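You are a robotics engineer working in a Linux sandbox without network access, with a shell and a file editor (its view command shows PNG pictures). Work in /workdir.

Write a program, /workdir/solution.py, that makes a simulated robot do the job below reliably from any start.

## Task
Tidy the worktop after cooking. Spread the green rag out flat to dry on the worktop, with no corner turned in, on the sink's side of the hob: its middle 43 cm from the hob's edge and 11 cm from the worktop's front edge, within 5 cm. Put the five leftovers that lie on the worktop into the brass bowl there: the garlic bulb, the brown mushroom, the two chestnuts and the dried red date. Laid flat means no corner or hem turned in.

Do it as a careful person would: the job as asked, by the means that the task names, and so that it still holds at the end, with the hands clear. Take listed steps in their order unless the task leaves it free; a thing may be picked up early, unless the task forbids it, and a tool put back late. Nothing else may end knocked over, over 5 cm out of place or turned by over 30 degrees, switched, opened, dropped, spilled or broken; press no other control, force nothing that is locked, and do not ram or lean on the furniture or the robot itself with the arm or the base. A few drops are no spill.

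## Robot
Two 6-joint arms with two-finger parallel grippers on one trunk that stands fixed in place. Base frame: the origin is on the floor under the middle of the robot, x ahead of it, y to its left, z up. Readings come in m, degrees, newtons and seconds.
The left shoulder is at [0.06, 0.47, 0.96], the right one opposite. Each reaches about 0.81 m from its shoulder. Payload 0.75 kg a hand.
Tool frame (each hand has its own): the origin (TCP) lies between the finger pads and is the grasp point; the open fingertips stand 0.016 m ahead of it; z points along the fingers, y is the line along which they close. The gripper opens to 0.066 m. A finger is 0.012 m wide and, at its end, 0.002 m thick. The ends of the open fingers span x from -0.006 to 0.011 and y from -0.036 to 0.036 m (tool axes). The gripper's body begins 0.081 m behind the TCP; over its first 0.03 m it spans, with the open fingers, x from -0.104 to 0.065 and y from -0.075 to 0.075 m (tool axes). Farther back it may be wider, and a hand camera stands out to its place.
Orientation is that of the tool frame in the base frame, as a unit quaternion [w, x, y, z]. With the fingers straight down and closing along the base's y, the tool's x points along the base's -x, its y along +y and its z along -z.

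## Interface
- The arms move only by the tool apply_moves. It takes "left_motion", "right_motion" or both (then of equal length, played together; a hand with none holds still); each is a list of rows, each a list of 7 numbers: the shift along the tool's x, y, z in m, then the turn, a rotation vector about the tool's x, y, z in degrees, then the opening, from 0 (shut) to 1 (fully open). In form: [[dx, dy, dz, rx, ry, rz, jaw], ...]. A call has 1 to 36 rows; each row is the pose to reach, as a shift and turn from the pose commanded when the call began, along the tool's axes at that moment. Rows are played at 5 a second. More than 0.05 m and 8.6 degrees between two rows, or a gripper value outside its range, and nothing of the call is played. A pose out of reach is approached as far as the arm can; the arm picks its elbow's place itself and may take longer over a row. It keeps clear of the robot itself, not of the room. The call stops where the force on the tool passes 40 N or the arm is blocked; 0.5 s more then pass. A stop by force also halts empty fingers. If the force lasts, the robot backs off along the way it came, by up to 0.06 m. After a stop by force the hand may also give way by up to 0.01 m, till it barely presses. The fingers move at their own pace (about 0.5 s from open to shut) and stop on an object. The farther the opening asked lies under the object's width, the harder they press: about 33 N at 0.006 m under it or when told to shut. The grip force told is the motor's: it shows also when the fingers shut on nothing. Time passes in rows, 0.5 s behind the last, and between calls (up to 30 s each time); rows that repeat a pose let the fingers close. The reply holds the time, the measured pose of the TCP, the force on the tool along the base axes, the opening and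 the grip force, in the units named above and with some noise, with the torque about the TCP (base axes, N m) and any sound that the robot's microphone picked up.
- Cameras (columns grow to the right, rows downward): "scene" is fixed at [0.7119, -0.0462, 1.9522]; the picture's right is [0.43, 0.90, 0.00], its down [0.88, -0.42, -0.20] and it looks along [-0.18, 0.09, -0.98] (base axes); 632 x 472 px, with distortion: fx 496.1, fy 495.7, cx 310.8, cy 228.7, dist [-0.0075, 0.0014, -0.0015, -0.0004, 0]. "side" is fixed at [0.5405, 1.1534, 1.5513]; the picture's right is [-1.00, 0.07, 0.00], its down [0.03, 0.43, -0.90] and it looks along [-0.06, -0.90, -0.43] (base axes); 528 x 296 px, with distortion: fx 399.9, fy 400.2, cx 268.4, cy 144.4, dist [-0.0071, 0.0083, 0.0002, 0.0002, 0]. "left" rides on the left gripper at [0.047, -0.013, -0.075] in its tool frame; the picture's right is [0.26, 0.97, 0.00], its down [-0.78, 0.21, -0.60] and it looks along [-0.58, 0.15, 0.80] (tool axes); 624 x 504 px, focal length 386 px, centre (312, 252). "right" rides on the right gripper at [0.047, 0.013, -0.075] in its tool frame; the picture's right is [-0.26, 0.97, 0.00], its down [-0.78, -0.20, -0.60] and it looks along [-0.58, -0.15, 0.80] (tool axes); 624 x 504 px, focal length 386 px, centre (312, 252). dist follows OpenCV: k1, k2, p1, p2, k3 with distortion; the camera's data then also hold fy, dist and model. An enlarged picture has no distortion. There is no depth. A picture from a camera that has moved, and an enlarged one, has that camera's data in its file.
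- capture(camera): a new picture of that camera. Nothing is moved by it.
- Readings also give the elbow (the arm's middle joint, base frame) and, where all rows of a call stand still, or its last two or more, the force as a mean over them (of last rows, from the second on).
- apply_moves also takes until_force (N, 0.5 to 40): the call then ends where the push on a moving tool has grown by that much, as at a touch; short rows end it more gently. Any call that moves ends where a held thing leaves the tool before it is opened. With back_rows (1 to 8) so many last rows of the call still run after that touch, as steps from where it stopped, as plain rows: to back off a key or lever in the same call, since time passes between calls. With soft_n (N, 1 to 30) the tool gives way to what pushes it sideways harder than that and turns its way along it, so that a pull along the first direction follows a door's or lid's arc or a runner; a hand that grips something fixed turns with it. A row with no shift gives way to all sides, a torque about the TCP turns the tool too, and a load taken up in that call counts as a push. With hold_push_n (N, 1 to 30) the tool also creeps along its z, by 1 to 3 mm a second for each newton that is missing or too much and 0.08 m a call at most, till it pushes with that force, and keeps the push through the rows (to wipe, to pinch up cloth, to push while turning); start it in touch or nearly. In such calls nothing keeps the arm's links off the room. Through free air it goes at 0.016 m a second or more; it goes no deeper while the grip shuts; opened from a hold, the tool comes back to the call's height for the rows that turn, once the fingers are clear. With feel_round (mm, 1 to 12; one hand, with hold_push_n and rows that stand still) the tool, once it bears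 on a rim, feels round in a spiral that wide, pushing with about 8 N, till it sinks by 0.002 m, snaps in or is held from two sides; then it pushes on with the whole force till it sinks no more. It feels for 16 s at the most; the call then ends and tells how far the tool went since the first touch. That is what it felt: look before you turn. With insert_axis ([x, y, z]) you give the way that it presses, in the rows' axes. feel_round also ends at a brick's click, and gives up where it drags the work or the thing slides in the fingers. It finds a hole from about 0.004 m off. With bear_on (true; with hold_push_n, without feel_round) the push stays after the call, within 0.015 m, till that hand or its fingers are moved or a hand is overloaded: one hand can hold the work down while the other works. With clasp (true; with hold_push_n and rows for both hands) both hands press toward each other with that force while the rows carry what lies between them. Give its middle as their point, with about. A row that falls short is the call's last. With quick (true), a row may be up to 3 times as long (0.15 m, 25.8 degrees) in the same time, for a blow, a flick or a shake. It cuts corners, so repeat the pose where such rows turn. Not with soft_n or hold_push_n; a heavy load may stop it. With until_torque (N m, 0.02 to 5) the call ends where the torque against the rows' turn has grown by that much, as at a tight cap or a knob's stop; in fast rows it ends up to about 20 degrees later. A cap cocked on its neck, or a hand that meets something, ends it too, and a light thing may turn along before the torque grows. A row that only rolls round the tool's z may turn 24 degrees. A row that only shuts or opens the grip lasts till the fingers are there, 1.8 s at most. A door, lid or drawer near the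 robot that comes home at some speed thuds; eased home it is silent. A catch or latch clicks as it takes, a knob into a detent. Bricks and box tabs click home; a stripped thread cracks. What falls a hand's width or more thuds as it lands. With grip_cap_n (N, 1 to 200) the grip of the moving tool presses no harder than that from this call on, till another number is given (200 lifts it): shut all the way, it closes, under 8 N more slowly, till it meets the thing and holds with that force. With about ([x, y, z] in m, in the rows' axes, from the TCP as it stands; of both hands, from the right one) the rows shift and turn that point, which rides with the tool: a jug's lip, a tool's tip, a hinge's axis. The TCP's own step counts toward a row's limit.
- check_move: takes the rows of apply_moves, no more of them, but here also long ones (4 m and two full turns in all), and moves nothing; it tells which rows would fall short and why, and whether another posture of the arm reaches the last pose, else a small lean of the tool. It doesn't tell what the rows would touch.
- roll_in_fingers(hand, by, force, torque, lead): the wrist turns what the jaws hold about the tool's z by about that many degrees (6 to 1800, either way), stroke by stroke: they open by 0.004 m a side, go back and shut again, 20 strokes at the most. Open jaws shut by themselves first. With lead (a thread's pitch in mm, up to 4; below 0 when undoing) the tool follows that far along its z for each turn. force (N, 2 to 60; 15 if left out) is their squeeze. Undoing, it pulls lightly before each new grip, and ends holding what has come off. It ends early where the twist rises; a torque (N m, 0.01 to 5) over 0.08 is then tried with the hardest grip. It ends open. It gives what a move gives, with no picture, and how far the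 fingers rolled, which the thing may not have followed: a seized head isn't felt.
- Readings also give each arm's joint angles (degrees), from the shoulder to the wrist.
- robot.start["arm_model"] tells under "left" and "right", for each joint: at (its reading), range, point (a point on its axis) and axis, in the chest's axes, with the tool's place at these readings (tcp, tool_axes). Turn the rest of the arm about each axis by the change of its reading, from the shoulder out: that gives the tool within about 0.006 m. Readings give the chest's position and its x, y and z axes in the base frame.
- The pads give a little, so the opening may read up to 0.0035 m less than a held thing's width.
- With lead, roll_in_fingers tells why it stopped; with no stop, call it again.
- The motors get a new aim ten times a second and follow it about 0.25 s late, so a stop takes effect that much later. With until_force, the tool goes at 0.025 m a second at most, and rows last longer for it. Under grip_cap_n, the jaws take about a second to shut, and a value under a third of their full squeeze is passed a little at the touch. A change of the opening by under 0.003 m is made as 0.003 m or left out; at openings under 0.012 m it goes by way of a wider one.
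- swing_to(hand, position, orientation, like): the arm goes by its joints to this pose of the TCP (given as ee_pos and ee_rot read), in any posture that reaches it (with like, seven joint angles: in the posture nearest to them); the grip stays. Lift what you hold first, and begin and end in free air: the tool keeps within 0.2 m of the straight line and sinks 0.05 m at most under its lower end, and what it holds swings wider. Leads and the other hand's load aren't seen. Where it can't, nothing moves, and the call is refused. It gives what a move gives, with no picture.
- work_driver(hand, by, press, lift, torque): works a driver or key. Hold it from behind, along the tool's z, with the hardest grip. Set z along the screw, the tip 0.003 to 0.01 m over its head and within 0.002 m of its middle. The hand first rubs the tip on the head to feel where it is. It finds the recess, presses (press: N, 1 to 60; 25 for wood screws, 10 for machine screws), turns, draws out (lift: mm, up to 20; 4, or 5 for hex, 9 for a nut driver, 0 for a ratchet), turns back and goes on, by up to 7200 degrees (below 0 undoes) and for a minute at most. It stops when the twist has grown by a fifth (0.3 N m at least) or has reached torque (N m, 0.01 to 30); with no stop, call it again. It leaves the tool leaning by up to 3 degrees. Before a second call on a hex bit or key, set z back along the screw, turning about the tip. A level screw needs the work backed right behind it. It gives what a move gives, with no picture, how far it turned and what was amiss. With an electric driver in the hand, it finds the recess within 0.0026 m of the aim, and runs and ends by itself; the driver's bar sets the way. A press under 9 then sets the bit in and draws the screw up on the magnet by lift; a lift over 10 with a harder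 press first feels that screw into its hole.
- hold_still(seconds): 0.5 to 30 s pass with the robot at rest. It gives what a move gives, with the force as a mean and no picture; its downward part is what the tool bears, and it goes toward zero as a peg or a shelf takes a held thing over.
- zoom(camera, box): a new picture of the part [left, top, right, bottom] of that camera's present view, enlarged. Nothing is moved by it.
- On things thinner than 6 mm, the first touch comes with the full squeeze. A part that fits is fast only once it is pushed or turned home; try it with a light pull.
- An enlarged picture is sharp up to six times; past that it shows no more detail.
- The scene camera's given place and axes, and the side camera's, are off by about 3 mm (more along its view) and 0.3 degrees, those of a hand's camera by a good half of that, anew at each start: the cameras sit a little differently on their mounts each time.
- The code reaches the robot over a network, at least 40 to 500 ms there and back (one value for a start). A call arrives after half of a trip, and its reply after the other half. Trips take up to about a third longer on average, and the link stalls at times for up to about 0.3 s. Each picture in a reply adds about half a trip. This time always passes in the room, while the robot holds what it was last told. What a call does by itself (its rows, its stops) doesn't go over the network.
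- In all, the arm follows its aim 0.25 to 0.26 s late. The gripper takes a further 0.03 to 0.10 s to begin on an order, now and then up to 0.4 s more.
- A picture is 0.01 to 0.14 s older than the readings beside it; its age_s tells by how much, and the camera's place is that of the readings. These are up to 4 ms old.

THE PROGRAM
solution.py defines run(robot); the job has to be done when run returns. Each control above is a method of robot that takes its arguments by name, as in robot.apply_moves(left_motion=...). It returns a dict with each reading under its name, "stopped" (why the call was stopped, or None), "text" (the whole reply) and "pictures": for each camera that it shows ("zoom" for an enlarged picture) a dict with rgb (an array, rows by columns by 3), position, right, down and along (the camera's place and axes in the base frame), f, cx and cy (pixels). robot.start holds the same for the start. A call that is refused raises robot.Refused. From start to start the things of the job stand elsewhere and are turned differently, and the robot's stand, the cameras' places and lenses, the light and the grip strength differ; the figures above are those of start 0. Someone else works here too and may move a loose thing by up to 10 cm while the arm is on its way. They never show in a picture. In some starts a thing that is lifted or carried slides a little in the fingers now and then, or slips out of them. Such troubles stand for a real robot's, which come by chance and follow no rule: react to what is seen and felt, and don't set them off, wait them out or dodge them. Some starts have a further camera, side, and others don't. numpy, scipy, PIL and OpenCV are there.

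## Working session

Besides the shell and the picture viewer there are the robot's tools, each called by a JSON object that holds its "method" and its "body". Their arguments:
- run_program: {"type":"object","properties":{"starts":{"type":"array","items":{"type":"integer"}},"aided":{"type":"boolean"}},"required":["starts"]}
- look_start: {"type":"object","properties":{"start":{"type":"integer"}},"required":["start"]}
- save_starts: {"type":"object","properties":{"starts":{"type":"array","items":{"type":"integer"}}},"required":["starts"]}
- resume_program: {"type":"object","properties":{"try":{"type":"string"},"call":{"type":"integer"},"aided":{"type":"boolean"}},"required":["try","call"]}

Start 0 reads:
t: 0.0
left_ee_pos: [0.2655, 0.1172, 1.1226]
left_ee_rot: [-0.002, 0.001, 1.0, 0.004]
left_wrist_force: [-0.6, 0.0, 1.1]
left_wrist_torque: [0.0, 0.0, 0.01]
left_opening: 0.0659
left_finger_force: 0.2
left_joint angles: [59.8, 12.2, 0.0, 62.0, 0.0, 106.4, 59.7]
left_elbow: [0.121, 0.3649, 1.241]
right_ee_pos: [0.2614, -0.1276, 1.1478]
right_ee_rot: [-0.003, -0.001, 1.0, -0.004]
right_wrist_force: [0.1, 0.0, -0.8]
right_wrist_torque: [0.0, 0.0, -0.01]
right_opening: 0.0659
right_finger_force: 0.1
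right_joint angles: [59.6, 11.6, 0.0, 57.8, 0.0, 111.2, 59.4]
right_elbow: [0.1198, -0.368, 1.242]
chest position: [-0.0, 0.0002, 0.9602]
chest axes: [[1.0, -0.0002, 0.0], [0.0002, 1.0, 0.0], [0.0, 0.0, 1.0]]
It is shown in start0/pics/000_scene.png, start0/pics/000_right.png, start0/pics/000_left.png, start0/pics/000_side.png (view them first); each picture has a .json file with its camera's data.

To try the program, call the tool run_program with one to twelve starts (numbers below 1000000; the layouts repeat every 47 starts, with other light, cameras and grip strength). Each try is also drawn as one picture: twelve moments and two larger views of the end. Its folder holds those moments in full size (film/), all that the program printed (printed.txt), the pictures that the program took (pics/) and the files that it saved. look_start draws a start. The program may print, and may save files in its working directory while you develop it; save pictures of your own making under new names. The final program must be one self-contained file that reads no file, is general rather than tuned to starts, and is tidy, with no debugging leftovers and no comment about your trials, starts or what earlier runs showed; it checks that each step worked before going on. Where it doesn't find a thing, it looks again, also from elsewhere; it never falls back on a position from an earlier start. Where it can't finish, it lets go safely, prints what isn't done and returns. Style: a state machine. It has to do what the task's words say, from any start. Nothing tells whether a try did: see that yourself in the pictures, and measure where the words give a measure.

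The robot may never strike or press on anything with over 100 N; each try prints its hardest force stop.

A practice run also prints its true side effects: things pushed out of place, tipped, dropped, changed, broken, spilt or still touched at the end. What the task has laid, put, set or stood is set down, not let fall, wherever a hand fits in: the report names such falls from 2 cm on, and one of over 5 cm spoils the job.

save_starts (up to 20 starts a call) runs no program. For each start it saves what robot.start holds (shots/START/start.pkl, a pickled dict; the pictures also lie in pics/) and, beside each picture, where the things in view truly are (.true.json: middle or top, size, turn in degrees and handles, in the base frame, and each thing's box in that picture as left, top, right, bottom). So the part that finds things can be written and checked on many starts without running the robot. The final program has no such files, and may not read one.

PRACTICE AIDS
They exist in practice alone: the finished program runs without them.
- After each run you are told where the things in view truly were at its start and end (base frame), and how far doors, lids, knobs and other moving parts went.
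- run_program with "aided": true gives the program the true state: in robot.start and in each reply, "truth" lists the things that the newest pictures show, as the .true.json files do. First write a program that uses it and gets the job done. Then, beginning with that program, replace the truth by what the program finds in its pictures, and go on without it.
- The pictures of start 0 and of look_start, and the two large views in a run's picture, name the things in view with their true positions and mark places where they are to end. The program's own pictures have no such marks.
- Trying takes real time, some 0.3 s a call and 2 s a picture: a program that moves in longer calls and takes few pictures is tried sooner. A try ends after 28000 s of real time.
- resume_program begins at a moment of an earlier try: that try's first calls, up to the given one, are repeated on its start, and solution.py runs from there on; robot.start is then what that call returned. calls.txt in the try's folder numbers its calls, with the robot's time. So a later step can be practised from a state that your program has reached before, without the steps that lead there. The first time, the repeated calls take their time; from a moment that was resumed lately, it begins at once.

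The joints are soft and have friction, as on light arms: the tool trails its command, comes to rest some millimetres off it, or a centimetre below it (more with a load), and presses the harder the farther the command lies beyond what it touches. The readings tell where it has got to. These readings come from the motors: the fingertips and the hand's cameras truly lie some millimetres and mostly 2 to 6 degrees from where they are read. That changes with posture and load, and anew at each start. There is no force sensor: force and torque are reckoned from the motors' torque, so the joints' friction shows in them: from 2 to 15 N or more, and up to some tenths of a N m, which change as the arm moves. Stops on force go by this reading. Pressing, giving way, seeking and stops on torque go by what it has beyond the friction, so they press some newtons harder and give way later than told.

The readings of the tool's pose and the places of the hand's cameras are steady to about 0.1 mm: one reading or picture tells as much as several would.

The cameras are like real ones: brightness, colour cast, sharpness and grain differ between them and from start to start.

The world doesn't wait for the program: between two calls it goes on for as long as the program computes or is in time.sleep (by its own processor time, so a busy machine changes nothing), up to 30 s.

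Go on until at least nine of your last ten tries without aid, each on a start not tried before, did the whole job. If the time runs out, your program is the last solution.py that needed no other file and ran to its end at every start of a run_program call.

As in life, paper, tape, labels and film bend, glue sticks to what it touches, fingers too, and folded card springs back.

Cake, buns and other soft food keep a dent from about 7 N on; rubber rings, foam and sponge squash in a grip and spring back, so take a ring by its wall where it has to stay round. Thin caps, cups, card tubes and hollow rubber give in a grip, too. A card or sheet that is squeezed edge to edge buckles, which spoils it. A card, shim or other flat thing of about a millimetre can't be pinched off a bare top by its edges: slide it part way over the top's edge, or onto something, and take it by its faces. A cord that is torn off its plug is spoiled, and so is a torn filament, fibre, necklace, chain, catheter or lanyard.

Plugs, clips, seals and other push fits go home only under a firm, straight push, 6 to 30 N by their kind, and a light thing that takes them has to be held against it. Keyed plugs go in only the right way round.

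```bash
cd /workdir; ls -laR . | head -50; cat start0/pics/*.json; nproc; free -g; python3 -c "import sys, numpy, scipy, cv2, PIL; print(sys.version, numpy.__version__, scipy.__version__, cv2.__version__)"; pip list 2>/dev/null
```

```text
.:
total 16
drwxr-xr-x  4 agent agent 4096 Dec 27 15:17 .
drwxr-xr-x 22 root  root  4096 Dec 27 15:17 ..
drwxr-xr-x  2 agent agent 4096 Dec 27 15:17 pics
drwxr-xr-x  3 agent agent 4096 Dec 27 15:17 start0

./pics:
total 8
drwxr-xr-x 2 agent agent 4096 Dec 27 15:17 .
drwxr-xr-x 4 agent agent 4096 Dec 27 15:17 ..

./start0:
total 12
drwxr-xr-x 3 agent agent 4096 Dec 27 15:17 .
drwxr-xr-x 4 agent agent 4096 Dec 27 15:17 ..
drwxr-xr-x 2 agent agent 4096 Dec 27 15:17 pics

./start0/pics:
total 1576
drwxr-xr-x 2 agent agent   4096 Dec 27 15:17 .
drwxr-xr-x 3 agent agent   4096 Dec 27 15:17 ..
-rw-r--r-- 1 agent agent    197 Jan  1  1970 000_left.json
-rw-r--r-- 1 agent agent 438155 Jan  1  1970 000_left.png
-rw-r--r-- 1 agent agent    199 Jan  1  1970 000_right.json
-rw-r--r-- 1 agent agent 392248 Jan  1  1970 000_right.png
-rw-r--r-- 1 agent agent    278 Jan  1  1970 000_scene.json
-rw-r--r-- 1 agent agent 508407 Jan  1  1970 000_scene.png
-rw-r--r-- 1 agent agent    275 Jan  1  1970 000_side.json
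-rw-r--r-- 1 agent agent 241930 Jan  1  1970 000_side.png
{"position": [0.2196, 0.1042, 1.1984], "right": [-0.2543, 0.967, 0.0113], "down": [0.7781, 0.1976, 0.5964], "along": [0.5744, 0.1604, -0.8026], "f": 386.1, "cx": 312.0, "cy": 252.0, "age_s": 0.036}{"position": [0.214, -0.114, 1.2242], "right": [0.2542, 0.9671, -0.0085], "down": [0.7785, -0.1993, 0.5952], "along": [0.5739, -0.1579, -0.8036], "f": 386.1, "cx": 312.0, "cy": 252.0, "age_s": 0.025}{"position": [0.7119, -0.0462, 1.9522], "right": [0.4334, 0.9012, 0.0], "down": [0.8834, -0.4248, -0.1977], "along": [-0.1782, 0.0857, -0.9803], "f": 496.1, "cx": 310.8, "cy": 228.7, "fy": 495.7, "dist": [-0.0075, 0.0014, -0.0015, -0.0004, 0], "model": "radial", "age_s": 0.115}{"position": [0.5405, 1.1534, 1.5513], "right": [-0.9977, 0.0685, 0.0], "down": [0.0294, 0.4285, -0.903], "along": [-0.0619, -0.9009, -0.4295], "f": 399.9, "cx": 268.4, "cy": 144.4, "fy": 400.2, "dist": [-0.0071, 0.0083, 0.0002, 0.0002, 0], "model": "radial", "age_s": 0.105}2
               total        used        free      shared  buff/cache   available
Mem:               3           0           3           0           0           3
Swap:              0           0           0
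3.13.15 (main, Aug  5 2026, 12:25:43) [GCC 15.3.0] 2.3.5 1.16.1 4.12.0
```

View /workdir/start0/pics/000_scene.png

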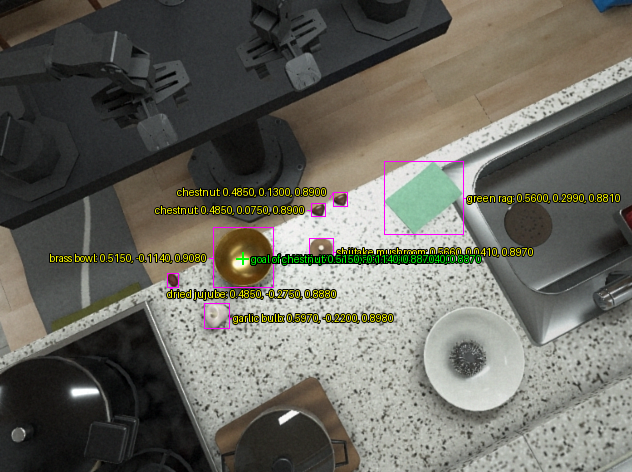

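View /workdir/start0/pics/000_side.png

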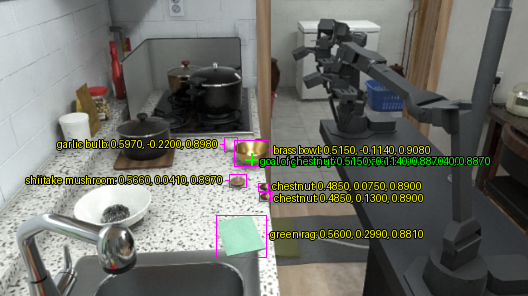

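View /workdir/start0/pics/000_left.png

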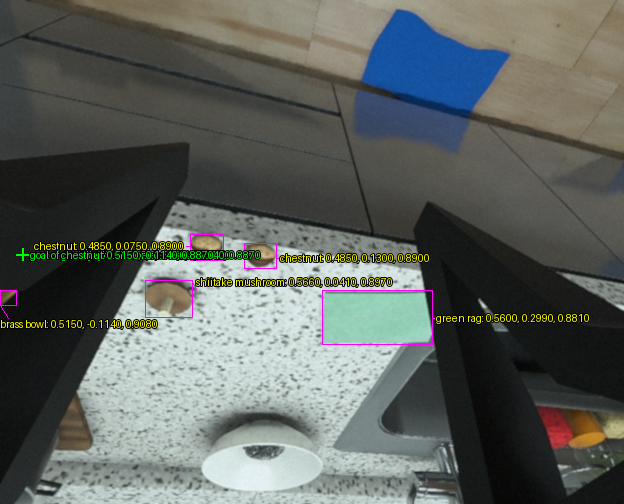

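View /workdir/start0/pics/000_right.png

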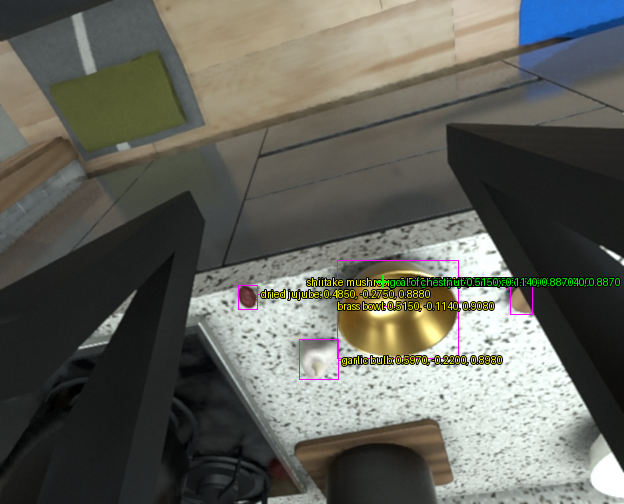

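{"method": "save_starts", "body": {"starts": [0,1,2,3,4,5,6,7,8,9,10,11,12,13,14,15,16,17,18,19]}}

```text
shots/0: start.pkl, pics/000_scene.true.json, pics/000_right.true.json, pics/000_left.true.json, pics/000_side.true.json
shots/1: start.pkl, pics/000_scene.true.json, pics/000_right.true.json, pics/000_left.true.json, pics/000_side.true.json
shots/2: start.pkl, pics/000_scene.true.json, pics/000_right.true.json, pics/000_left.true.json, pics/000_side.true.json
shots/3: start.pkl, pics/000_scene.true.json, pics/000_right.true.json, pics/000_left.true.json, pics/000_side.true.json
shots/4: start.pkl, pics/000_scene.true.json, pics/000_right.true.json, pics/000_left.true.json, pics/000_side.true.json
shots/5: start.pkl, pics/000_scene.true.json, pics/000_right.true.json, pics/000_left.true.json, pics/000_side.true.json
shots/6: start.pkl, pics/000_scene.true.json, pics/000_right.true.json, pics/000_left.true.json, pics/000_side.true.json
shots/7: start.pkl, pics/000_scene.true.json, pics/000_right.true.json, pics/000_left.true.json, pics/000_side.true.json
shots/8: start.pkl, pics/000_scene.true.json, pics/000_right.true.json, pics/000_left.true.json, pics/000_side.true.json
shots/9: start.pkl, pics/000_scene.true.json, pics/000_right.true.json, pics/000_left.true.json, pics/000_side.true.json
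shots/10: start.pkl, pics/000_scene.true.json, pics/000_right.true.json, pics/000_left.true.json, pics/000_side.true.json
shots/11: start.pkl, pics/000_scene.true.json, pics/000_right.true.json, pics/000_left.true.json, pics/000_side.true.json
shots/12: start.pkl, pics/000_scene.true.json, pics/000_right.true.json, pics/000_left.true.json, pics/000_side.true.json
shots/13: start.pkl, pics/000_scene.true.json, pics/000_right.true.json, pics/000_left.true.json, pics/000_side.true.json
shots/14: start.pkl, pics/000_scene.true.json, pics/000_right.true.json, pics/000_left.true.json, pics/000_side.true.json
shots/15: start.pkl, pics/000_scene.true.json, pics/000_right.true.json, pics/000_left.true.json, pics/000_side.true.json
shots/16: start.pkl, pics/000_scene.true.json, pics/000_right.true.json, pics/000_left.true.json, pics/000_side.true.json
shots/17: start.pkl, pics/000_scene.true.json, pics/000_right.true.json, pics/000_left.true.json, pics/000_side.true.json
shots/18: start.pkl, pics/000_scene.true.json, pics/000_right.true.json, pics/000_left.true.json, pics/000_side.true.json
shots/19: start.pkl, pics/000_scene.true.json, pics/000_right.true.json, pics/000_left.true.json, pics/000_side.true.json
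```

```bash
cd /workdir; ls -R shots/0; cat shots/0/pics/000_scene.true.json; echo; python3 -c "
import pickle
d=pickle.load(open('shots/0/start.pkl','rb'))
for k,v in d.items():
    if k=='pictures':
        for c,p in v.items(): print(c,{a:(b if a!='rgb' else b.shape) for a,b in p.items()})
    else: print(k,repr(v))
"
```

```text
shots/0:
pics
start.pkl

shots/0/pics:
000_left.json
000_left.png
000_left.true.json
000_right.json
000_right.png
000_right.true.json
000_scene.json
000_scene.png
000_scene.true.json
000_side.json
000_side.png
000_side.true.json
{"time_s": 0.0, "things": [{"name": "green rag", "centre": [0.56, 0.299, 0.881], "corners": [[0.625, 0.239, 0.881], [0.591, 0.381, 0.881], [0.495, 0.359, 0.881], [0.528, 0.216, 0.881]], "top_z": 0.886, "own_corners": [[0.495, 0.359, 0.881], [0.528, 0.216, 0.881], [0.625, 0.239, 0.881], [0.591, 0.381, 0.881]], "lies_open": 1.0, "box": [384, 161, 463, 234]}, {"name": "worktop", "top": [0.64, -0.1, 0.88], "size": [0.42, 0.28], "yaw": -90.0}, {"name": "dried jujube", "centre": [0.485, -0.275, 0.888], "size": [0.021, 0.032, 0.017], "yaw": -90.0, "tilt": 0, "foot_top_z": [0.88, 0.897], "box": [167, 273, 178, 287]}, {"name": "brass bowl", "centre": [0.515, -0.114, 0.908], "size": [0.124, 0.124, 0.056], "yaw": -90.0, "tilt": 0, "foot_top_z": [0.88, 0.936], "box": [213, 227, 273, 287]}, {"name": "garlic bulb", "centre": [0.597, -0.22, 0.898], "size": [0.05, 0.05, 0.036], "yaw": -6.0, "tilt": 10, "foot_top_z": [0.874, 0.921], "box": [204, 303, 229, 328]}, {"name": "shiitake mushroom", "centre": [0.566, 0.041, 0.897], "size": [0.052, 0.052, 0.034], "yaw": -33.0, "tilt": 0, "foot_top_z": [0.88, 0.914], "box": [309, 238, 333, 261]}, {"name": "chestnut", "centre": [0.485, 0.075, 0.89], "size": [0.033, 0.032, 0.019], "yaw": -90.0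, "tilt": 0, "foot_top_z": [0.88, 0.899], "box": [311, 203, 325, 216]}, {"name": "chestnut", "centre": [0.485, 0.13, 0.89], "size": [0.033, 0.032, 0.019], "yaw": -90.0, "tilt": 0, "foot_top_z": [0.88, 0.899], "box": [333, 192, 347, 206]}]}
stopped None
text 't: 0.0\nleft_ee_pos: [0.2655, 0.1172, 1.1226]\nleft_ee_rot: [-0.002, 0.001, 1.0, 0.004]\nleft_wrist_force: [-0.6, 0.0, 1.1]\nleft_wrist_torque: [0.0, 0.0, 0.01]\nleft_opening: 0.0659\nleft_finger_force: 0.2\nleft_joint angles: [59.8, 12.2, 0.0, 62.0, 0.0, 106.4, 59.7]\nleft_elbow: [0.121, 0.3649, 1.241]\nright_ee_pos: [0.2614, -0.1276, 1.1478]\nright_ee_rot: [-0.003, -0.001, 1.0, -0.004]\nright_wrist_force: [0.1, 0.0, -0.8]\nright_wrist_torque: [0.0, 0.0, -0.01]\nright_opening: 0.0659\nright_finger_force: 0.1\nright_joint angles: [59.6, 11.6, 0.0, 57.8, 0.0, 111.2, 59.4]\nright_elbow: [0.1198, -0.368, 1.242]\nchest position: [-0.0, 0.0002, 0.9602]\nchest axes: [[1.0, -0.0002, 0.0], [0.0002, 1.0, 0.0], [0.0, 0.0, 1.0]]'
t 0.0
left_ee_pos [0.2655, 0.1172, 1.1226]
left_ee_rot [-0.002, 0.001, 1.0, 0.004]
left_wrist_force [-0.6, 0.0, 1.1]
left_wrist_torque [0.0, 0.0, 0.01]
left_opening 0.0659
left_finger_force 0.2
left_joint angles [59.8, 12.2, 0.0, 62.0, 0.0, 106.4, 59.7]
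left_elbow [0.121, 0.3649, 1.241]
right_ee_pos [0.2614, -0.1276, 1.1478]
right_ee_rot [-0.003, -0.001, 1.0, -0.004]
right_wrist_force [0.1, 0.0, -0.8]
right_wrist_torque [0.0, 0.0, -0.01]
right_opening 0.0659
right_finger_force 0.1
right_joint angles [59.6, 11.6, 0.0, 57.8, 0.0, 111.2, 59.4]
right_elbow [0.1198, -0.368, 1.242]
chest position [-0.0, 0.0002, 0.9602]
chest axes [[1.0, -0.0002, 0.0], [0.0002, 1.0, 0.0], [0.0, 0.0, 1.0]]
scene {'position': array([ 0.7119, -0.0462,  1.9522]), 'right': array([0.4334, 0.9012, 0.    ]), 'down': array([ 0.8834, -0.4248, -0.1977]), 'along': array([-0.1782,  0.0857, -0.9803]), 'f': 496.1, 'cx': 310.8, 'cy': 228.7, 'fy': 495.7, 'dist': array([-0.0075,  0.0014, -0.0015, -0.0004,  0.    ]), 'model': 'radial', 'age_s': 0.115, 'rgb': (472, 632, 3)}
right {'position': array([ 0.214 , -0.114 ,  1.2242]), 'right': array([ 0.2542,  0.9671, -0.0085]), 'down': array([ 0.7785, -0.1993,  0.5952]), 'along': array([ 0.5739, -0.1579, -0.8036]), 'f': 386.1, 'cx': 312.0, 'cy': 252.0, 'age_s': 0.025, 'rgb': (504, 624, 3)}
left {'position': array([0.2196, 0.1042, 1.1984]), 'right': array([-0.2543,  0.967 ,  0.0113]), 'down': array([0.7781, 0.1976, 0.5964]), 'along': array([ 0.5744,  0.1604, -0.8026]), 'f': 386.1, 'cx': 312.0, 'cy': 252.0, 'age_s': 0.036, 'rgb': (504, 624, 3)}
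side {'position': array([0.5405, 1.1534, 1.5513]), 'right': array([-0.9977,  0.0685,  0.    ]), 'down': array([ 0.0294,  0.4285, -0.903 ]), 'along': array([-0.0619, -0.9009, -0.4295]), 'f': 399.9, 'cx': 268.4, 'cy': 144.4, 'fy': 400.2, 'dist': array([-0.0071,  0.0083,  0.0002,  0.0002,  0.    ]), 'model': 'radial', 'age_s': 0.105, 'rgb': (296, 528, 3)}
arm_model {'left': {'at': [59.82, 12.17, 0.0, 62.01, -0.03, 106.4, 59.69], 'range': [[-175.0, 175.0], [-104.0, 70.0], [0.0, 0.0], [2.0, 178.0], [-175.0, 175.0], [-105.0, 126.0], [-175.0, 175.0]], 'point': [[0.06, 0.47, -0.048], [0.06, 0.47, 0.0], [0.06, 0.47, 0.0], [0.1211, 0.365, 0.2807], [0.2178, 0.1987, 0.3352], [0.2662, 0.1155, 0.3625], [0.2657, 0.1164, 0.2577]], 'axis': [[0.0, 0.0, -1.0], [0.8644, 0.5027, 0.0], [0.0, 0.0, 0.0], [0.8644, 0.5027, 0.0], [-0.4837, 0.8317, -0.2725], [0.8644, 0.5028, 0.0004], [0.0047, -0.009, 0.9999]], 'slides': [False, False, False, False, False, False, False], 'tcp': [0.2653, 0.1173, 0.1627], 'tool_axes': [[-1.0, 0.0014, 0.004], [0.0014, 1.0, 0.009], [-0.0039, 0.009, -1.0]]}, 'right': {'at': [59.57, 11.57, 0.0, 57.81, -0.01, 111.24, 59.4], 'range': [[-175.0, 175.0], [-104.0, 70.0], [0.0, 0.0], [2.0, 178.0], [-175.0, 175.0], [-105.0, 126.0], [-175.0, 175.0]], 'point': [[0.06, -0.47, -0.0481], [0.06, -0.47, 0.0], [0.06, -0.47, 0.0], [0.12, -0.3678, 0.282], [0.2148, -0.2064, 0.3524], [0.2622, -0.1257, 0.3876], [0.2617, -0.1267, 0.2829]], 'axis': [[0.0, 0.0, 1.0], [-0.8623, 0.5065, 0.0], [0.0, 0.0, 0.0], [-0.8623, 0.5065, 0.0], [0.474, 0.807, 0.3522], [-0.8622, 0.5065, -0.0002], [-0.0053, -0.0094, -0.9999]], 'slides': [False, False, False, False, False, False, False], 'tcp': [0.2612, -0.1276, 0.1879], 'tool_axes': [[-1.0, -0.0021, 0.0045], [-0.0021, 1.0, -0.0093], [-0.0045, -0.0094, -0.9999]]}}
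```

```bash
cd /workdir; cat > montage.py <<'E'
import pickle,sys,numpy as np,cv2,json
def mont(ims,cols):
    h=max(i.shape[0] for i in ims);w=max(i.shape[1] for i in ims)
    rows=(len(ims)+cols-1)//cols
    M=np.zeros((rows*h,cols*w,3),np.uint8)
    for k,i in enumerate(ims):
        r,c=divmod(k,cols);M[r*h:r*h+i.shape[0],c*w:c*w+i.shape[1]]=i
    return M
if __name__=='__main__':
    cam=sys.argv[1]; out=sys.argv[2]; ims=[]
    for s in sys.argv[3:]:
        d=pickle.load(open(f'shots/{s}/start.pkl','rb'))
        if cam not in d['pictures']: continue
        i=d['pictures'][cam]['rgb'][:,:,::-1].copy()
        cv2.putText(i,s,(5,25),0,0.9,(0,0,255),2); ims.append(i)
    cv2.imwrite(out,mont(ims,3))
E
mkdir -p v; python3 montage.py scene v/m1.png 0 1 2 3 4 5 6 7 8;  python3 montage.py scene v/m2.png 9 10 11 12 13 14 15 16 17
python3 -c "
import json,pickle,numpy as np
for s in range(20):
    t=json.load(open(f'shots/{s}/pics/000_scene.true.json'))
    d=pickle.load(open(f'shots/{s}/start.pkl','rb'))
    print(s,list(d['pictures']),d['pictures']['scene']['position'],d['pictures']['scene']['rgb'].shape,d['pictures']['scene']['f'],d['left_ee_pos'],d['right_ee_pos'],d['chest position'])
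    for x in t['things']:
        print('    ',x['name'],{k:v for k,v in x.items() if k not in('name','box','corners')})
" | cut -c1-260 | head -90
```

```text
0 ['scene', 'right', 'left', 'side'] [ 0.7119 -0.0462  1.9522] (472, 632, 3) 496.1 [0.2655, 0.1172, 1.1226] [0.2614, -0.1276, 1.1478] [-0.0, 0.0002, 0.9602]
     green rag {'centre': [0.56, 0.299, 0.881], 'top_z': 0.886, 'own_corners': [[0.495, 0.359, 0.881], [0.528, 0.216, 0.881], [0.625, 0.239, 0.881], [0.591, 0.381, 0.881]], 'lies_open': 1.0}
     worktop {'top': [0.64, -0.1, 0.88], 'size': [0.42, 0.28], 'yaw': -90.0}
     dried jujube {'centre': [0.485, -0.275, 0.888], 'size': [0.021, 0.032, 0.017], 'yaw': -90.0, 'tilt': 0, 'foot_top_z': [0.88, 0.897]}
     brass bowl {'centre': [0.515, -0.114, 0.908], 'size': [0.124, 0.124, 0.056], 'yaw': -90.0, 'tilt': 0, 'foot_top_z': [0.88, 0.936]}
     garlic bulb {'centre': [0.597, -0.22, 0.898], 'size': [0.05, 0.05, 0.036], 'yaw': -6.0, 'tilt': 10, 'foot_top_z': [0.874, 0.921]}
     shiitake mushroom {'centre': [0.566, 0.041, 0.897], 'size': [0.052, 0.052, 0.034], 'yaw': -33.0, 'tilt': 0, 'foot_top_z': [0.88, 0.914]}
     chestnut {'centre': [0.485, 0.075, 0.89], 'size': [0.033, 0.032, 0.019], 'yaw': -90.0, 'tilt': 0, 'foot_top_z': [0.88, 0.899]}
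     chestnut {'centre': [0.485, 0.13, 0.89], 'size': [0.033, 0.032, 0.019], 'yaw': -90.0, 'tilt': 0, 'foot_top_z': [0.88, 0.899]}
1 ['scene', 'right', 'left', 'side'] [0.6821 0.0252 1.96  ] (472, 632, 3) 611.5 [0.2699, 0.1069, 1.1221] [0.2621, -0.1241, 1.1226] [0.0, -0.0001, 0.9599]
     green rag {'centre': [0.56, 0.299, 0.881], 'top_z': 0.886, 'own_corners': [[0.495, 0.359, 0.881], [0.528, 0.216, 0.881], [0.625, 0.239, 0.881], [0.591, 0.381, 0.881]], 'lies_open': 1.0}
     worktop {'top': [0.64, -0.1, 0.88], 'size': [0.42, 0.28], 'yaw': -90.0}
     dried jujube {'centre': [0.485, -0.275, 0.888], 'size': [0.021, 0.032, 0.017], 'yaw': -90.0, 'tilt': 0, 'foot_top_z': [0.88, 0.897]}
     brass bowl {'centre': [0.515, -0.114, 0.908], 'size': [0.124, 0.124, 0.056], 'yaw': -90.0, 'tilt': 0, 'foot_top_z': [0.88, 0.936]}
     garlic bulb {'centre': [0.572, -0.224, 0.898], 'size': [0.05, 0.05, 0.036], 'yaw': -169.0, 'tilt': 10, 'foot_top_z': [0.874, 0.921]}
     shiitake mushroom {'centre': [0.538, 0.001, 0.897], 'size': [0.052, 0.052, 0.034], 'yaw': -56.0, 'tilt': 0, 'foot_top_z': [0.88, 0.914]}
     chestnut {'centre': [0.485, 0.075, 0.89], 'size': [0.033, 0.032, 0.019], 'yaw': -90.0, 'tilt': 0, 'foot_top_z': [0.88, 0.899]}
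     chestnut {'centre': [0.485, 0.13, 0.89], 'size': [0.033, 0.032, 0.019], 'yaw': -90.0, 'tilt': 0, 'foot_top_z': [0.88, 0.899]}
2 ['scene', 'right', 'left', 'side'] [ 0.2528 -0.0605  1.955 ] (472, 632, 3) 644.1 [0.277, 0.0863, 1.1226] [0.2873, -0.2076, 1.1234] [0.0001, 0.0, 0.9599]
     green rag {'centre': [0.56, 0.199, 0.881], 'top_z': 0.886, 'own_corners': [[0.495, 0.259, 0.881], [0.528, 0.116, 0.881], [0.625, 0.14, 0.881], [0.591, 0.281, 0.881]], 'lies_open': 1.0}
     worktop {'top': [0.64, -0.2, 0.88], 'size': [0.42, 0.28], 'yaw': -90.0}
     dried jujube {'centre': [0.485, -0.375, 0.888], 'size': [0.021, 0.032, 0.017], 'yaw': -90.0, 'tilt': 0, 'foot_top_z': [0.88, 0.897]}
     brass bowl {'centre': [0.515, -0.214, 0.908], 'size': [0.124, 0.124, 0.056], 'yaw': -90.0, 'tilt': 0, 'foot_top_z': [0.88, 0.936]}
     garlic bulb {'centre': [0.585, -0.322, 0.898], 'size': [0.05, 0.05, 0.036], 'yaw': 3.0, 'tilt': 10, 'foot_top_z': [0.874, 0.921]}
     shiitake mushroom {'centre': [0.641, -0.094, 0.897], 'size': [0.052, 0.052, 0.034], 'yaw': -73.0, 'tilt': 0, 'foot_top_z': [0.88, 0.914]}
     chestnut {'centre': [0.485, -0.025, 0.89], 'size': [0.033, 0.032, 0.019], 'yaw': -90.0, 'tilt': 0, 'foot_top_z': [0.88, 0.899]}
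     chestnut {'centre': [0.485, 0.03, 0.89], 'size': [0.033, 0.032, 0.019], 'yaw': -90.0, 'tilt': 0, 'foot_top_z': [0.88, 0.899]}
3 ['scene', 'right', 'left', 'side'] [ 0.452  -0.0814  1.9725] (472, 632, 3) 613.4 [0.2607, 0.1286, 1.1218] [0.2639, -0.121, 1.1224] [0.0, -0.0, 0.96]
     green rag {'centre': [0.56, 0.299, 0.881], 'top_z': 0.886, 'own_corners': [[0.495, 0.359, 0.881], [0.528, 0.216, 0.881], [0.625, 0.239, 0.881], [0.591, 0.381, 0.881]], 'lies_open': 1.0}
     worktop {'top': [0.64, -0.1, 0.88], 'size': [0.42, 0.28], 'yaw': -90.0}
     dried jujube {'centre': [0.485, -0.275, 0.888], 'size': [0.021, 0.032, 0.017], 'yaw': -90.0, 'tilt': 0, 'foot_top_z': [0.88, 0.897]}
     brass bowl {'centre': [0.515, -0.114, 0.908], 'size': [0.124, 0.124, 0.056], 'yaw': -90.0, 'tilt': 0, 'foot_top_z': [0.88, 0.936]}
     garlic bulb {'centre': [0.583, -0.234, 0.898], 'size': [0.05, 0.05, 0.036], 'yaw': 153.0, 'tilt': 10, 'foot_top_z': [0.874, 0.921]}
     shiitake mushroom {'centre': [0.605, 0.024, 0.897], 'size': [0.052, 0.052, 0.034], 'yaw': 68.0, 'tilt': 0, 'foot_top_z': [0.88, 0.914]}
     chestnut {'centre': [0.485, 0.075, 0.89], 'size': [0.033, 0.032, 0.019], 'yaw': -90.0, 'tilt': 0, 'foot_top_z': [0.88, 0.899]}
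     chestnut {'centre': [0.485, 0.13, 0.89], 'size': [0.033, 0.032, 0.019], 'yaw': -90.0, 'tilt': 0, 'foot_top_z': [0.88, 0.899]}
4 ['scene', 'right', 'left', 'side'] [0.6162 0.0045 1.9768] (472, 632, 3) 644.1 [0.2703, 0.1059, 1.1421] [0.2651, -0.1183, 1.1433] [-0.0, 0.0001, 0.9599]
     green rag {'centre': [0.56, 0.249, 0.881], 'top_z': 0.886, 'own_corners': [[0.495, 0.309, 0.881], [0.528, 0.166, 0.881], [0.625, 0.189, 0.881], [0.591, 0.331, 0.881]], 'lies_open': 1.0}
     worktop {'top': [0.64, -0.15, 0.88], 'size': [0.42, 0.28], 'yaw': -90.0}
     dried jujube {'centre': [0.485, -0.325, 0.888], 'size': [0.021, 0.032, 0.017], 'yaw': -90.0, 'tilt': 0, 'foot_top_z': [0.88, 0.897]}
     brass bowl {'centre': [0.515, -0.164, 0.908], 'size': [0.124, 0.124, 0.056], 'yaw': -90.0, 'tilt': 0, 'foot_top_z': [0.88, 0.936]}
     garlic bulb {'centre': [0.589, -0.318, 0.898], 'size': [0.05, 0.05, 0.036], 'yaw': -10.0, 'tilt': 10, 'foot_top_z': [0.874, 0.921]}
     shiitake mushroom {'centre': [0.558, 0.026, 0.897], 'size': [0.052, 0.052, 0.034], 'yaw': -84.0, 'tilt': 0, 'foot_top_z': [0.88, 0.914]}
     chestnut {'centre': [0.485, 0.025, 0.89], 'size': [0.033, 0.032, 0.019], 'yaw': -90.0, 'tilt': 0, 'foot_top_z': [0.88, 0.899]}
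     chestnut {'centre': [0.485, 0.08, 0.89], 'size': [0.033, 0.032, 0.019], 'yaw': -90.0, 'tilt': 0, 'foot_top_z': [0.88, 0.899]}
5 ['scene', 'right', 'left', 'side'] [ 0.4091 -0.0205  1.9723] (472, 632, 3) 640.2 [0.2657, 0.1172, 1.1217] [0.2589, -0.1307, 1.1227] [0.0002, 0.0001, 0.9602]
     green rag {'centre': [0.56, 0.299, 0.881], 'top_z': 0.886, 'own_corners': [[0.495, 0.359, 0.881], [0.528, 0.216, 0.881], [0.625, 0.239, 0.881], [0.591, 0.381, 0.881]], 'lies_open': 1.0}
     worktop {'top': [0.64, -0.1, 0.88], 'size': [0.42, 0.28], 'yaw': -90.0}
     dried jujube {'centre': [0.485, -0.275, 0.888], 'size': [0.021, 0.032, 0.017], 'yaw': -90.0, 'tilt': 0, 'foot_top_z': [0.88, 0.897]}
     brass bowl {'centre': [0.515, -0.114, 0.908], 'size': [0.124, 0.124, 0.056], 'yaw': -90.0, 'tilt': 0, 'foot_top_z': [0.88, 0.936]}
     garlic bulb {'centre': [0.594, -0.235, 0.898], 'size': [0.05, 0.05, 0.036], 'yaw': -138.0, 'tilt': 10, 'foot_top_z': [0.874, 0.921]}
     shiitake mushroom {'centre': [0.518, 0.016, 0.897], 'size': [0.052, 0.052, 0.034], 'yaw': -2.0, 'tilt': 0, 'foot_top_z': [0.88, 0.914]}
     chestnut {'centre': [0.485, 0.075, 0.89], 'size': [0.033, 0.032, 0.019], 'yaw': -90.0, 'tilt': 0, 'foot_top_z': [0.88, 0.899]}
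     chestnut {'centre': [0.485, 0.13, 0.89], 'size': [0.033, 0.032, 0.019], 'yaw': -90.0, 'tilt': 0, 'foot_top_z': [0.88, 0.899]}
6 ['scene', 'right', 'left', 'side'] [ 0.4061 -0.0656  1.97  ] (472, 632, 3) 635.5 [0.2625, 0.1233, 1.1225] [0.2704, -0.1053, 1.1514] [-0.0003, -0.0001, 0.96]
     green rag {'centre': [0.56, 0.299, 0.881], 'top_z': 0.886, 'own_corners': [[0.495, 0.359, 0.881], [0.528, 0.216, 0.881], [0.625, 0.239, 0.881], [0.591, 0.381, 0.881]], 'lies_open': 1.0}
     worktop {'top': [0.64, -0.1, 0.88], 'size': [0.42, 0.28], 'yaw': -90.0}
     dried jujube {'centre': [0.485, -0.275, 0.888], 'size': [0.021, 0.032, 0.017], 'yaw': -90.0, 'tilt': 0, 'foot_top_z': [0.88, 0.897]}
     brass bowl {'centre': [0.515, -0.114, 0.908], 'size': [0.124, 0.124, 0.056], 'yaw': -90.0, 'tilt': 0, 'foot_top_z': [0.88, 0.936]}
     garlic bulb {'centre': [0.551, -0.222, 0.898], 'size': [0.05, 0.05, 0.036], 'yaw': -65.0, 'tilt': 10, 'foot_top_z': [0.874, 0.921]}
     shiitake mushroom {'centre': [0.612, 0.002, 0.897], 'size': [0.052, 0.052, 0.034], 'yaw': 52.0, 'tilt': 0, 'foot_top_z': [0.88, 0.914]}
     chestnut {'centre': [0.485, 0.075, 0.89], 'size': [0.033, 0.032, 0.019], 'yaw': -90.0, 'tilt': 0, 'foot_top_z': [0.88, 0.899]}
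     chestnut {'centre': [0.485, 0.13, 0.89], 'size': [0.033, 0.032, 0.019], 'yaw': -90.0, 'tilt': 0, 'foot_top_z': [0.88, 0.899]}
7 ['scene', 'right', 'left', 'side'] [ 0.8555 -0.03    1.8979] (472, 632, 3) 532.2 [0.2551, 0.1398, 1.1579] [0.3141, -0.1648, 1.1229] [-0.0001, 0.0002, 0.96]
     green rag {'centre': [0.56, 0.299, 0.881], 'top_z': 0.886, 'own_corners': [[0.495, 0.359, 0.881], [0.528, 0.216, 0.881], [0.625, 0.24, 0.881], [0.591, 0.381, 0.881]], 'lies_open': 1.0}
     worktop {'top': [0.64, -0.1, 0.88], 'size': [0.42, 0.28], 'yaw': -90.0}
     dried jujube {'centre': [0.485, -0.275, 0.888], 'size': [0.021, 0.032, 0.017], 'yaw': -90.0, 'tilt': 0, 'foot_top_z': [0.88, 0.897]}
     brass bowl {'centre': [0.515, -0.114, 0.908], 'size': [0.124, 0.124, 0.056], 'yaw': -90.0, 'tilt': 0, 'foot_top_z': [0.88, 0.936]}
     garlic bulb {'centre': [0.578, -0.307, 0.898], 'size': [0.05, 0.05, 0.036], 'yaw': 159.0, 'tilt': 10, 'foot_top_z': [0.874, 0.921]}
     shiitake mushroom {'centre': [0.545, 0.031, 0.897], 'size': [0.052, 0.052, 0.034], 'yaw': -88.0, 'tilt': 0, 'foot_top_z': [0.88, 0.914]}
     chestnut {'centre': [0.485, 0.075, 0.89], 'size': [0.033, 0.032, 0.019], 'yaw': -90.0, 'tilt': 0, 'foot_top_z': [0.88, 0.899]}
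     chestnut {'centre': [0.485, 0.13, 0.89], 'size': [0.033, 0.032, 0.019], 'yaw': -90.0, 'tilt': 0, 'foot_top_z': [0.88, 0.899]}
8 ['scene', 'right', 'left', 'side'] [ 0.7457 -0.0404  1.9442] (472, 632, 3) 514.3 [0.2601, 0.1296, 1.1229] [0.2641, -0.1195, 1.1225] [0.0, -0.0001, 0.9599]
     green rag {'centre': [0.56, 0.299, 0.881], 'top_z': 0.886, 'own_corners': [[0.495, 0.359, 0.881], [0.528, 0.216, 0.881], [0.625, 0.24, 0.881], [0.591, 0.381, 0.881]], 'lies_open': 1.0}
     worktop {'top': [0.64, -0.1, 0.88], 'size': [0.42, 0.28], 'yaw': -90.0}
     dried jujube {'centre': [0.485, -0.275, 0.888], 'size': [0.021, 0.032, 0.017], 'yaw': -90.0, 'tilt': 0, 'foot_top_z': [0.88, 0.897]}
     brass bowl {'centre': [0.515, -0.114, 0.908], 'size': [0.124, 0.124, 0.056], 'yaw': -90.0, 'tilt': 0, 'foot_top_z': [0.88, 0.936]}
     garlic bulb {'centre': [0.57, -0.231, 0.898], 'size': [0.05, 0.05, 0.036], 'yaw': -177.0, 'tilt': 10, 'foot_top_z': [0.874, 0.921]}
     shiitake mushroom {'centre': [0.618, 0.031, 0.897], 'size': [0.052, 0.052, 0.034], 'yaw': 33.0, 'tilt': 0, 'foot_top_z': [0.88, 0.914]}
     chestnut {'centre': [0.485, 0.075, 0.89], 'size': [0.033, 0.032, 0.019], 'yaw': -90.0, 'tilt': 0, 'foot_top_z': [0.88, 0.899]}
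     chestnut {'centre': [0.485, 0.13, 0.89], 'size': [0.033, 0.032, 0.019], 'yaw': -90.0, 'tilt': 0, 'foot_top_z': [0.88, 0.899]}
9 ['scene', 'right', 'left', 'side'] [ 0.7824 -0.0378  1.9399] (472, 632, 3) 600.1 [0.2766, 0.0885, 1.1215] [0.2605, -0.1279, 1.1564] [0.0003, -0.0001, 0.96]
     green rag {'centre': [0.56, 0.249, 0.881], 'top_z': 0.886, 'own_corners': [[0.495, 0.309, 0.881], [0.528, 0.166, 0.881], [0.625, 0.19, 0.881], [0.591, 0.331, 0.881]], 'lies_open': 1.0}
     worktop {'top': [0.64, -0.15, 0.88], 'size': [0.42, 0.28], 'yaw': -90.0}
     dried jujube {'centre': [0.485, -0.325, 0.888], 'size': [0.021, 0.032, 0.017], 'yaw': -90.0, 'tilt': 0, 'foot_top_z': [0.88, 0.897]}
     brass bowl {'centre': [0.515, -0.164, 0.908], 'size': [0.124, 0.124, 0.056], 'yaw': -90.0, 'tilt': 0, 'foot_top_z': [0.88, 0.936]}
     garlic bulb {'centre': [0.625, -0.182, 0.898], 'size': [0.05, 0.05, 0.036], 'yaw': -168.0, 'tilt': 10, 'foot_top_z': [0.874, 0.921]}
     shiitake mushroom {'centre': [0.62, -0.011, 0.897], 'size': [0.052, 0.052, 0.034], 'yaw': 27.0, 'tilt': 0, 'foot_top_z': [0.88, 0.914]}
     chestnut {'centre': [0.485, 0.025, 0.89], 'size': [0.033, 0.032, 0.019], 'yaw': -90.0, 'tilt': 0, 'foot_top_z': [0.88, 0.899]}
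     chestnut {'centre': [0.485, 0.08, 0.89], 'size': [0.033, 0.032, 0.019], 'yaw': -90.0, 'tilt': 0, 'foot_top_z': [0.88, 0.899]}
```

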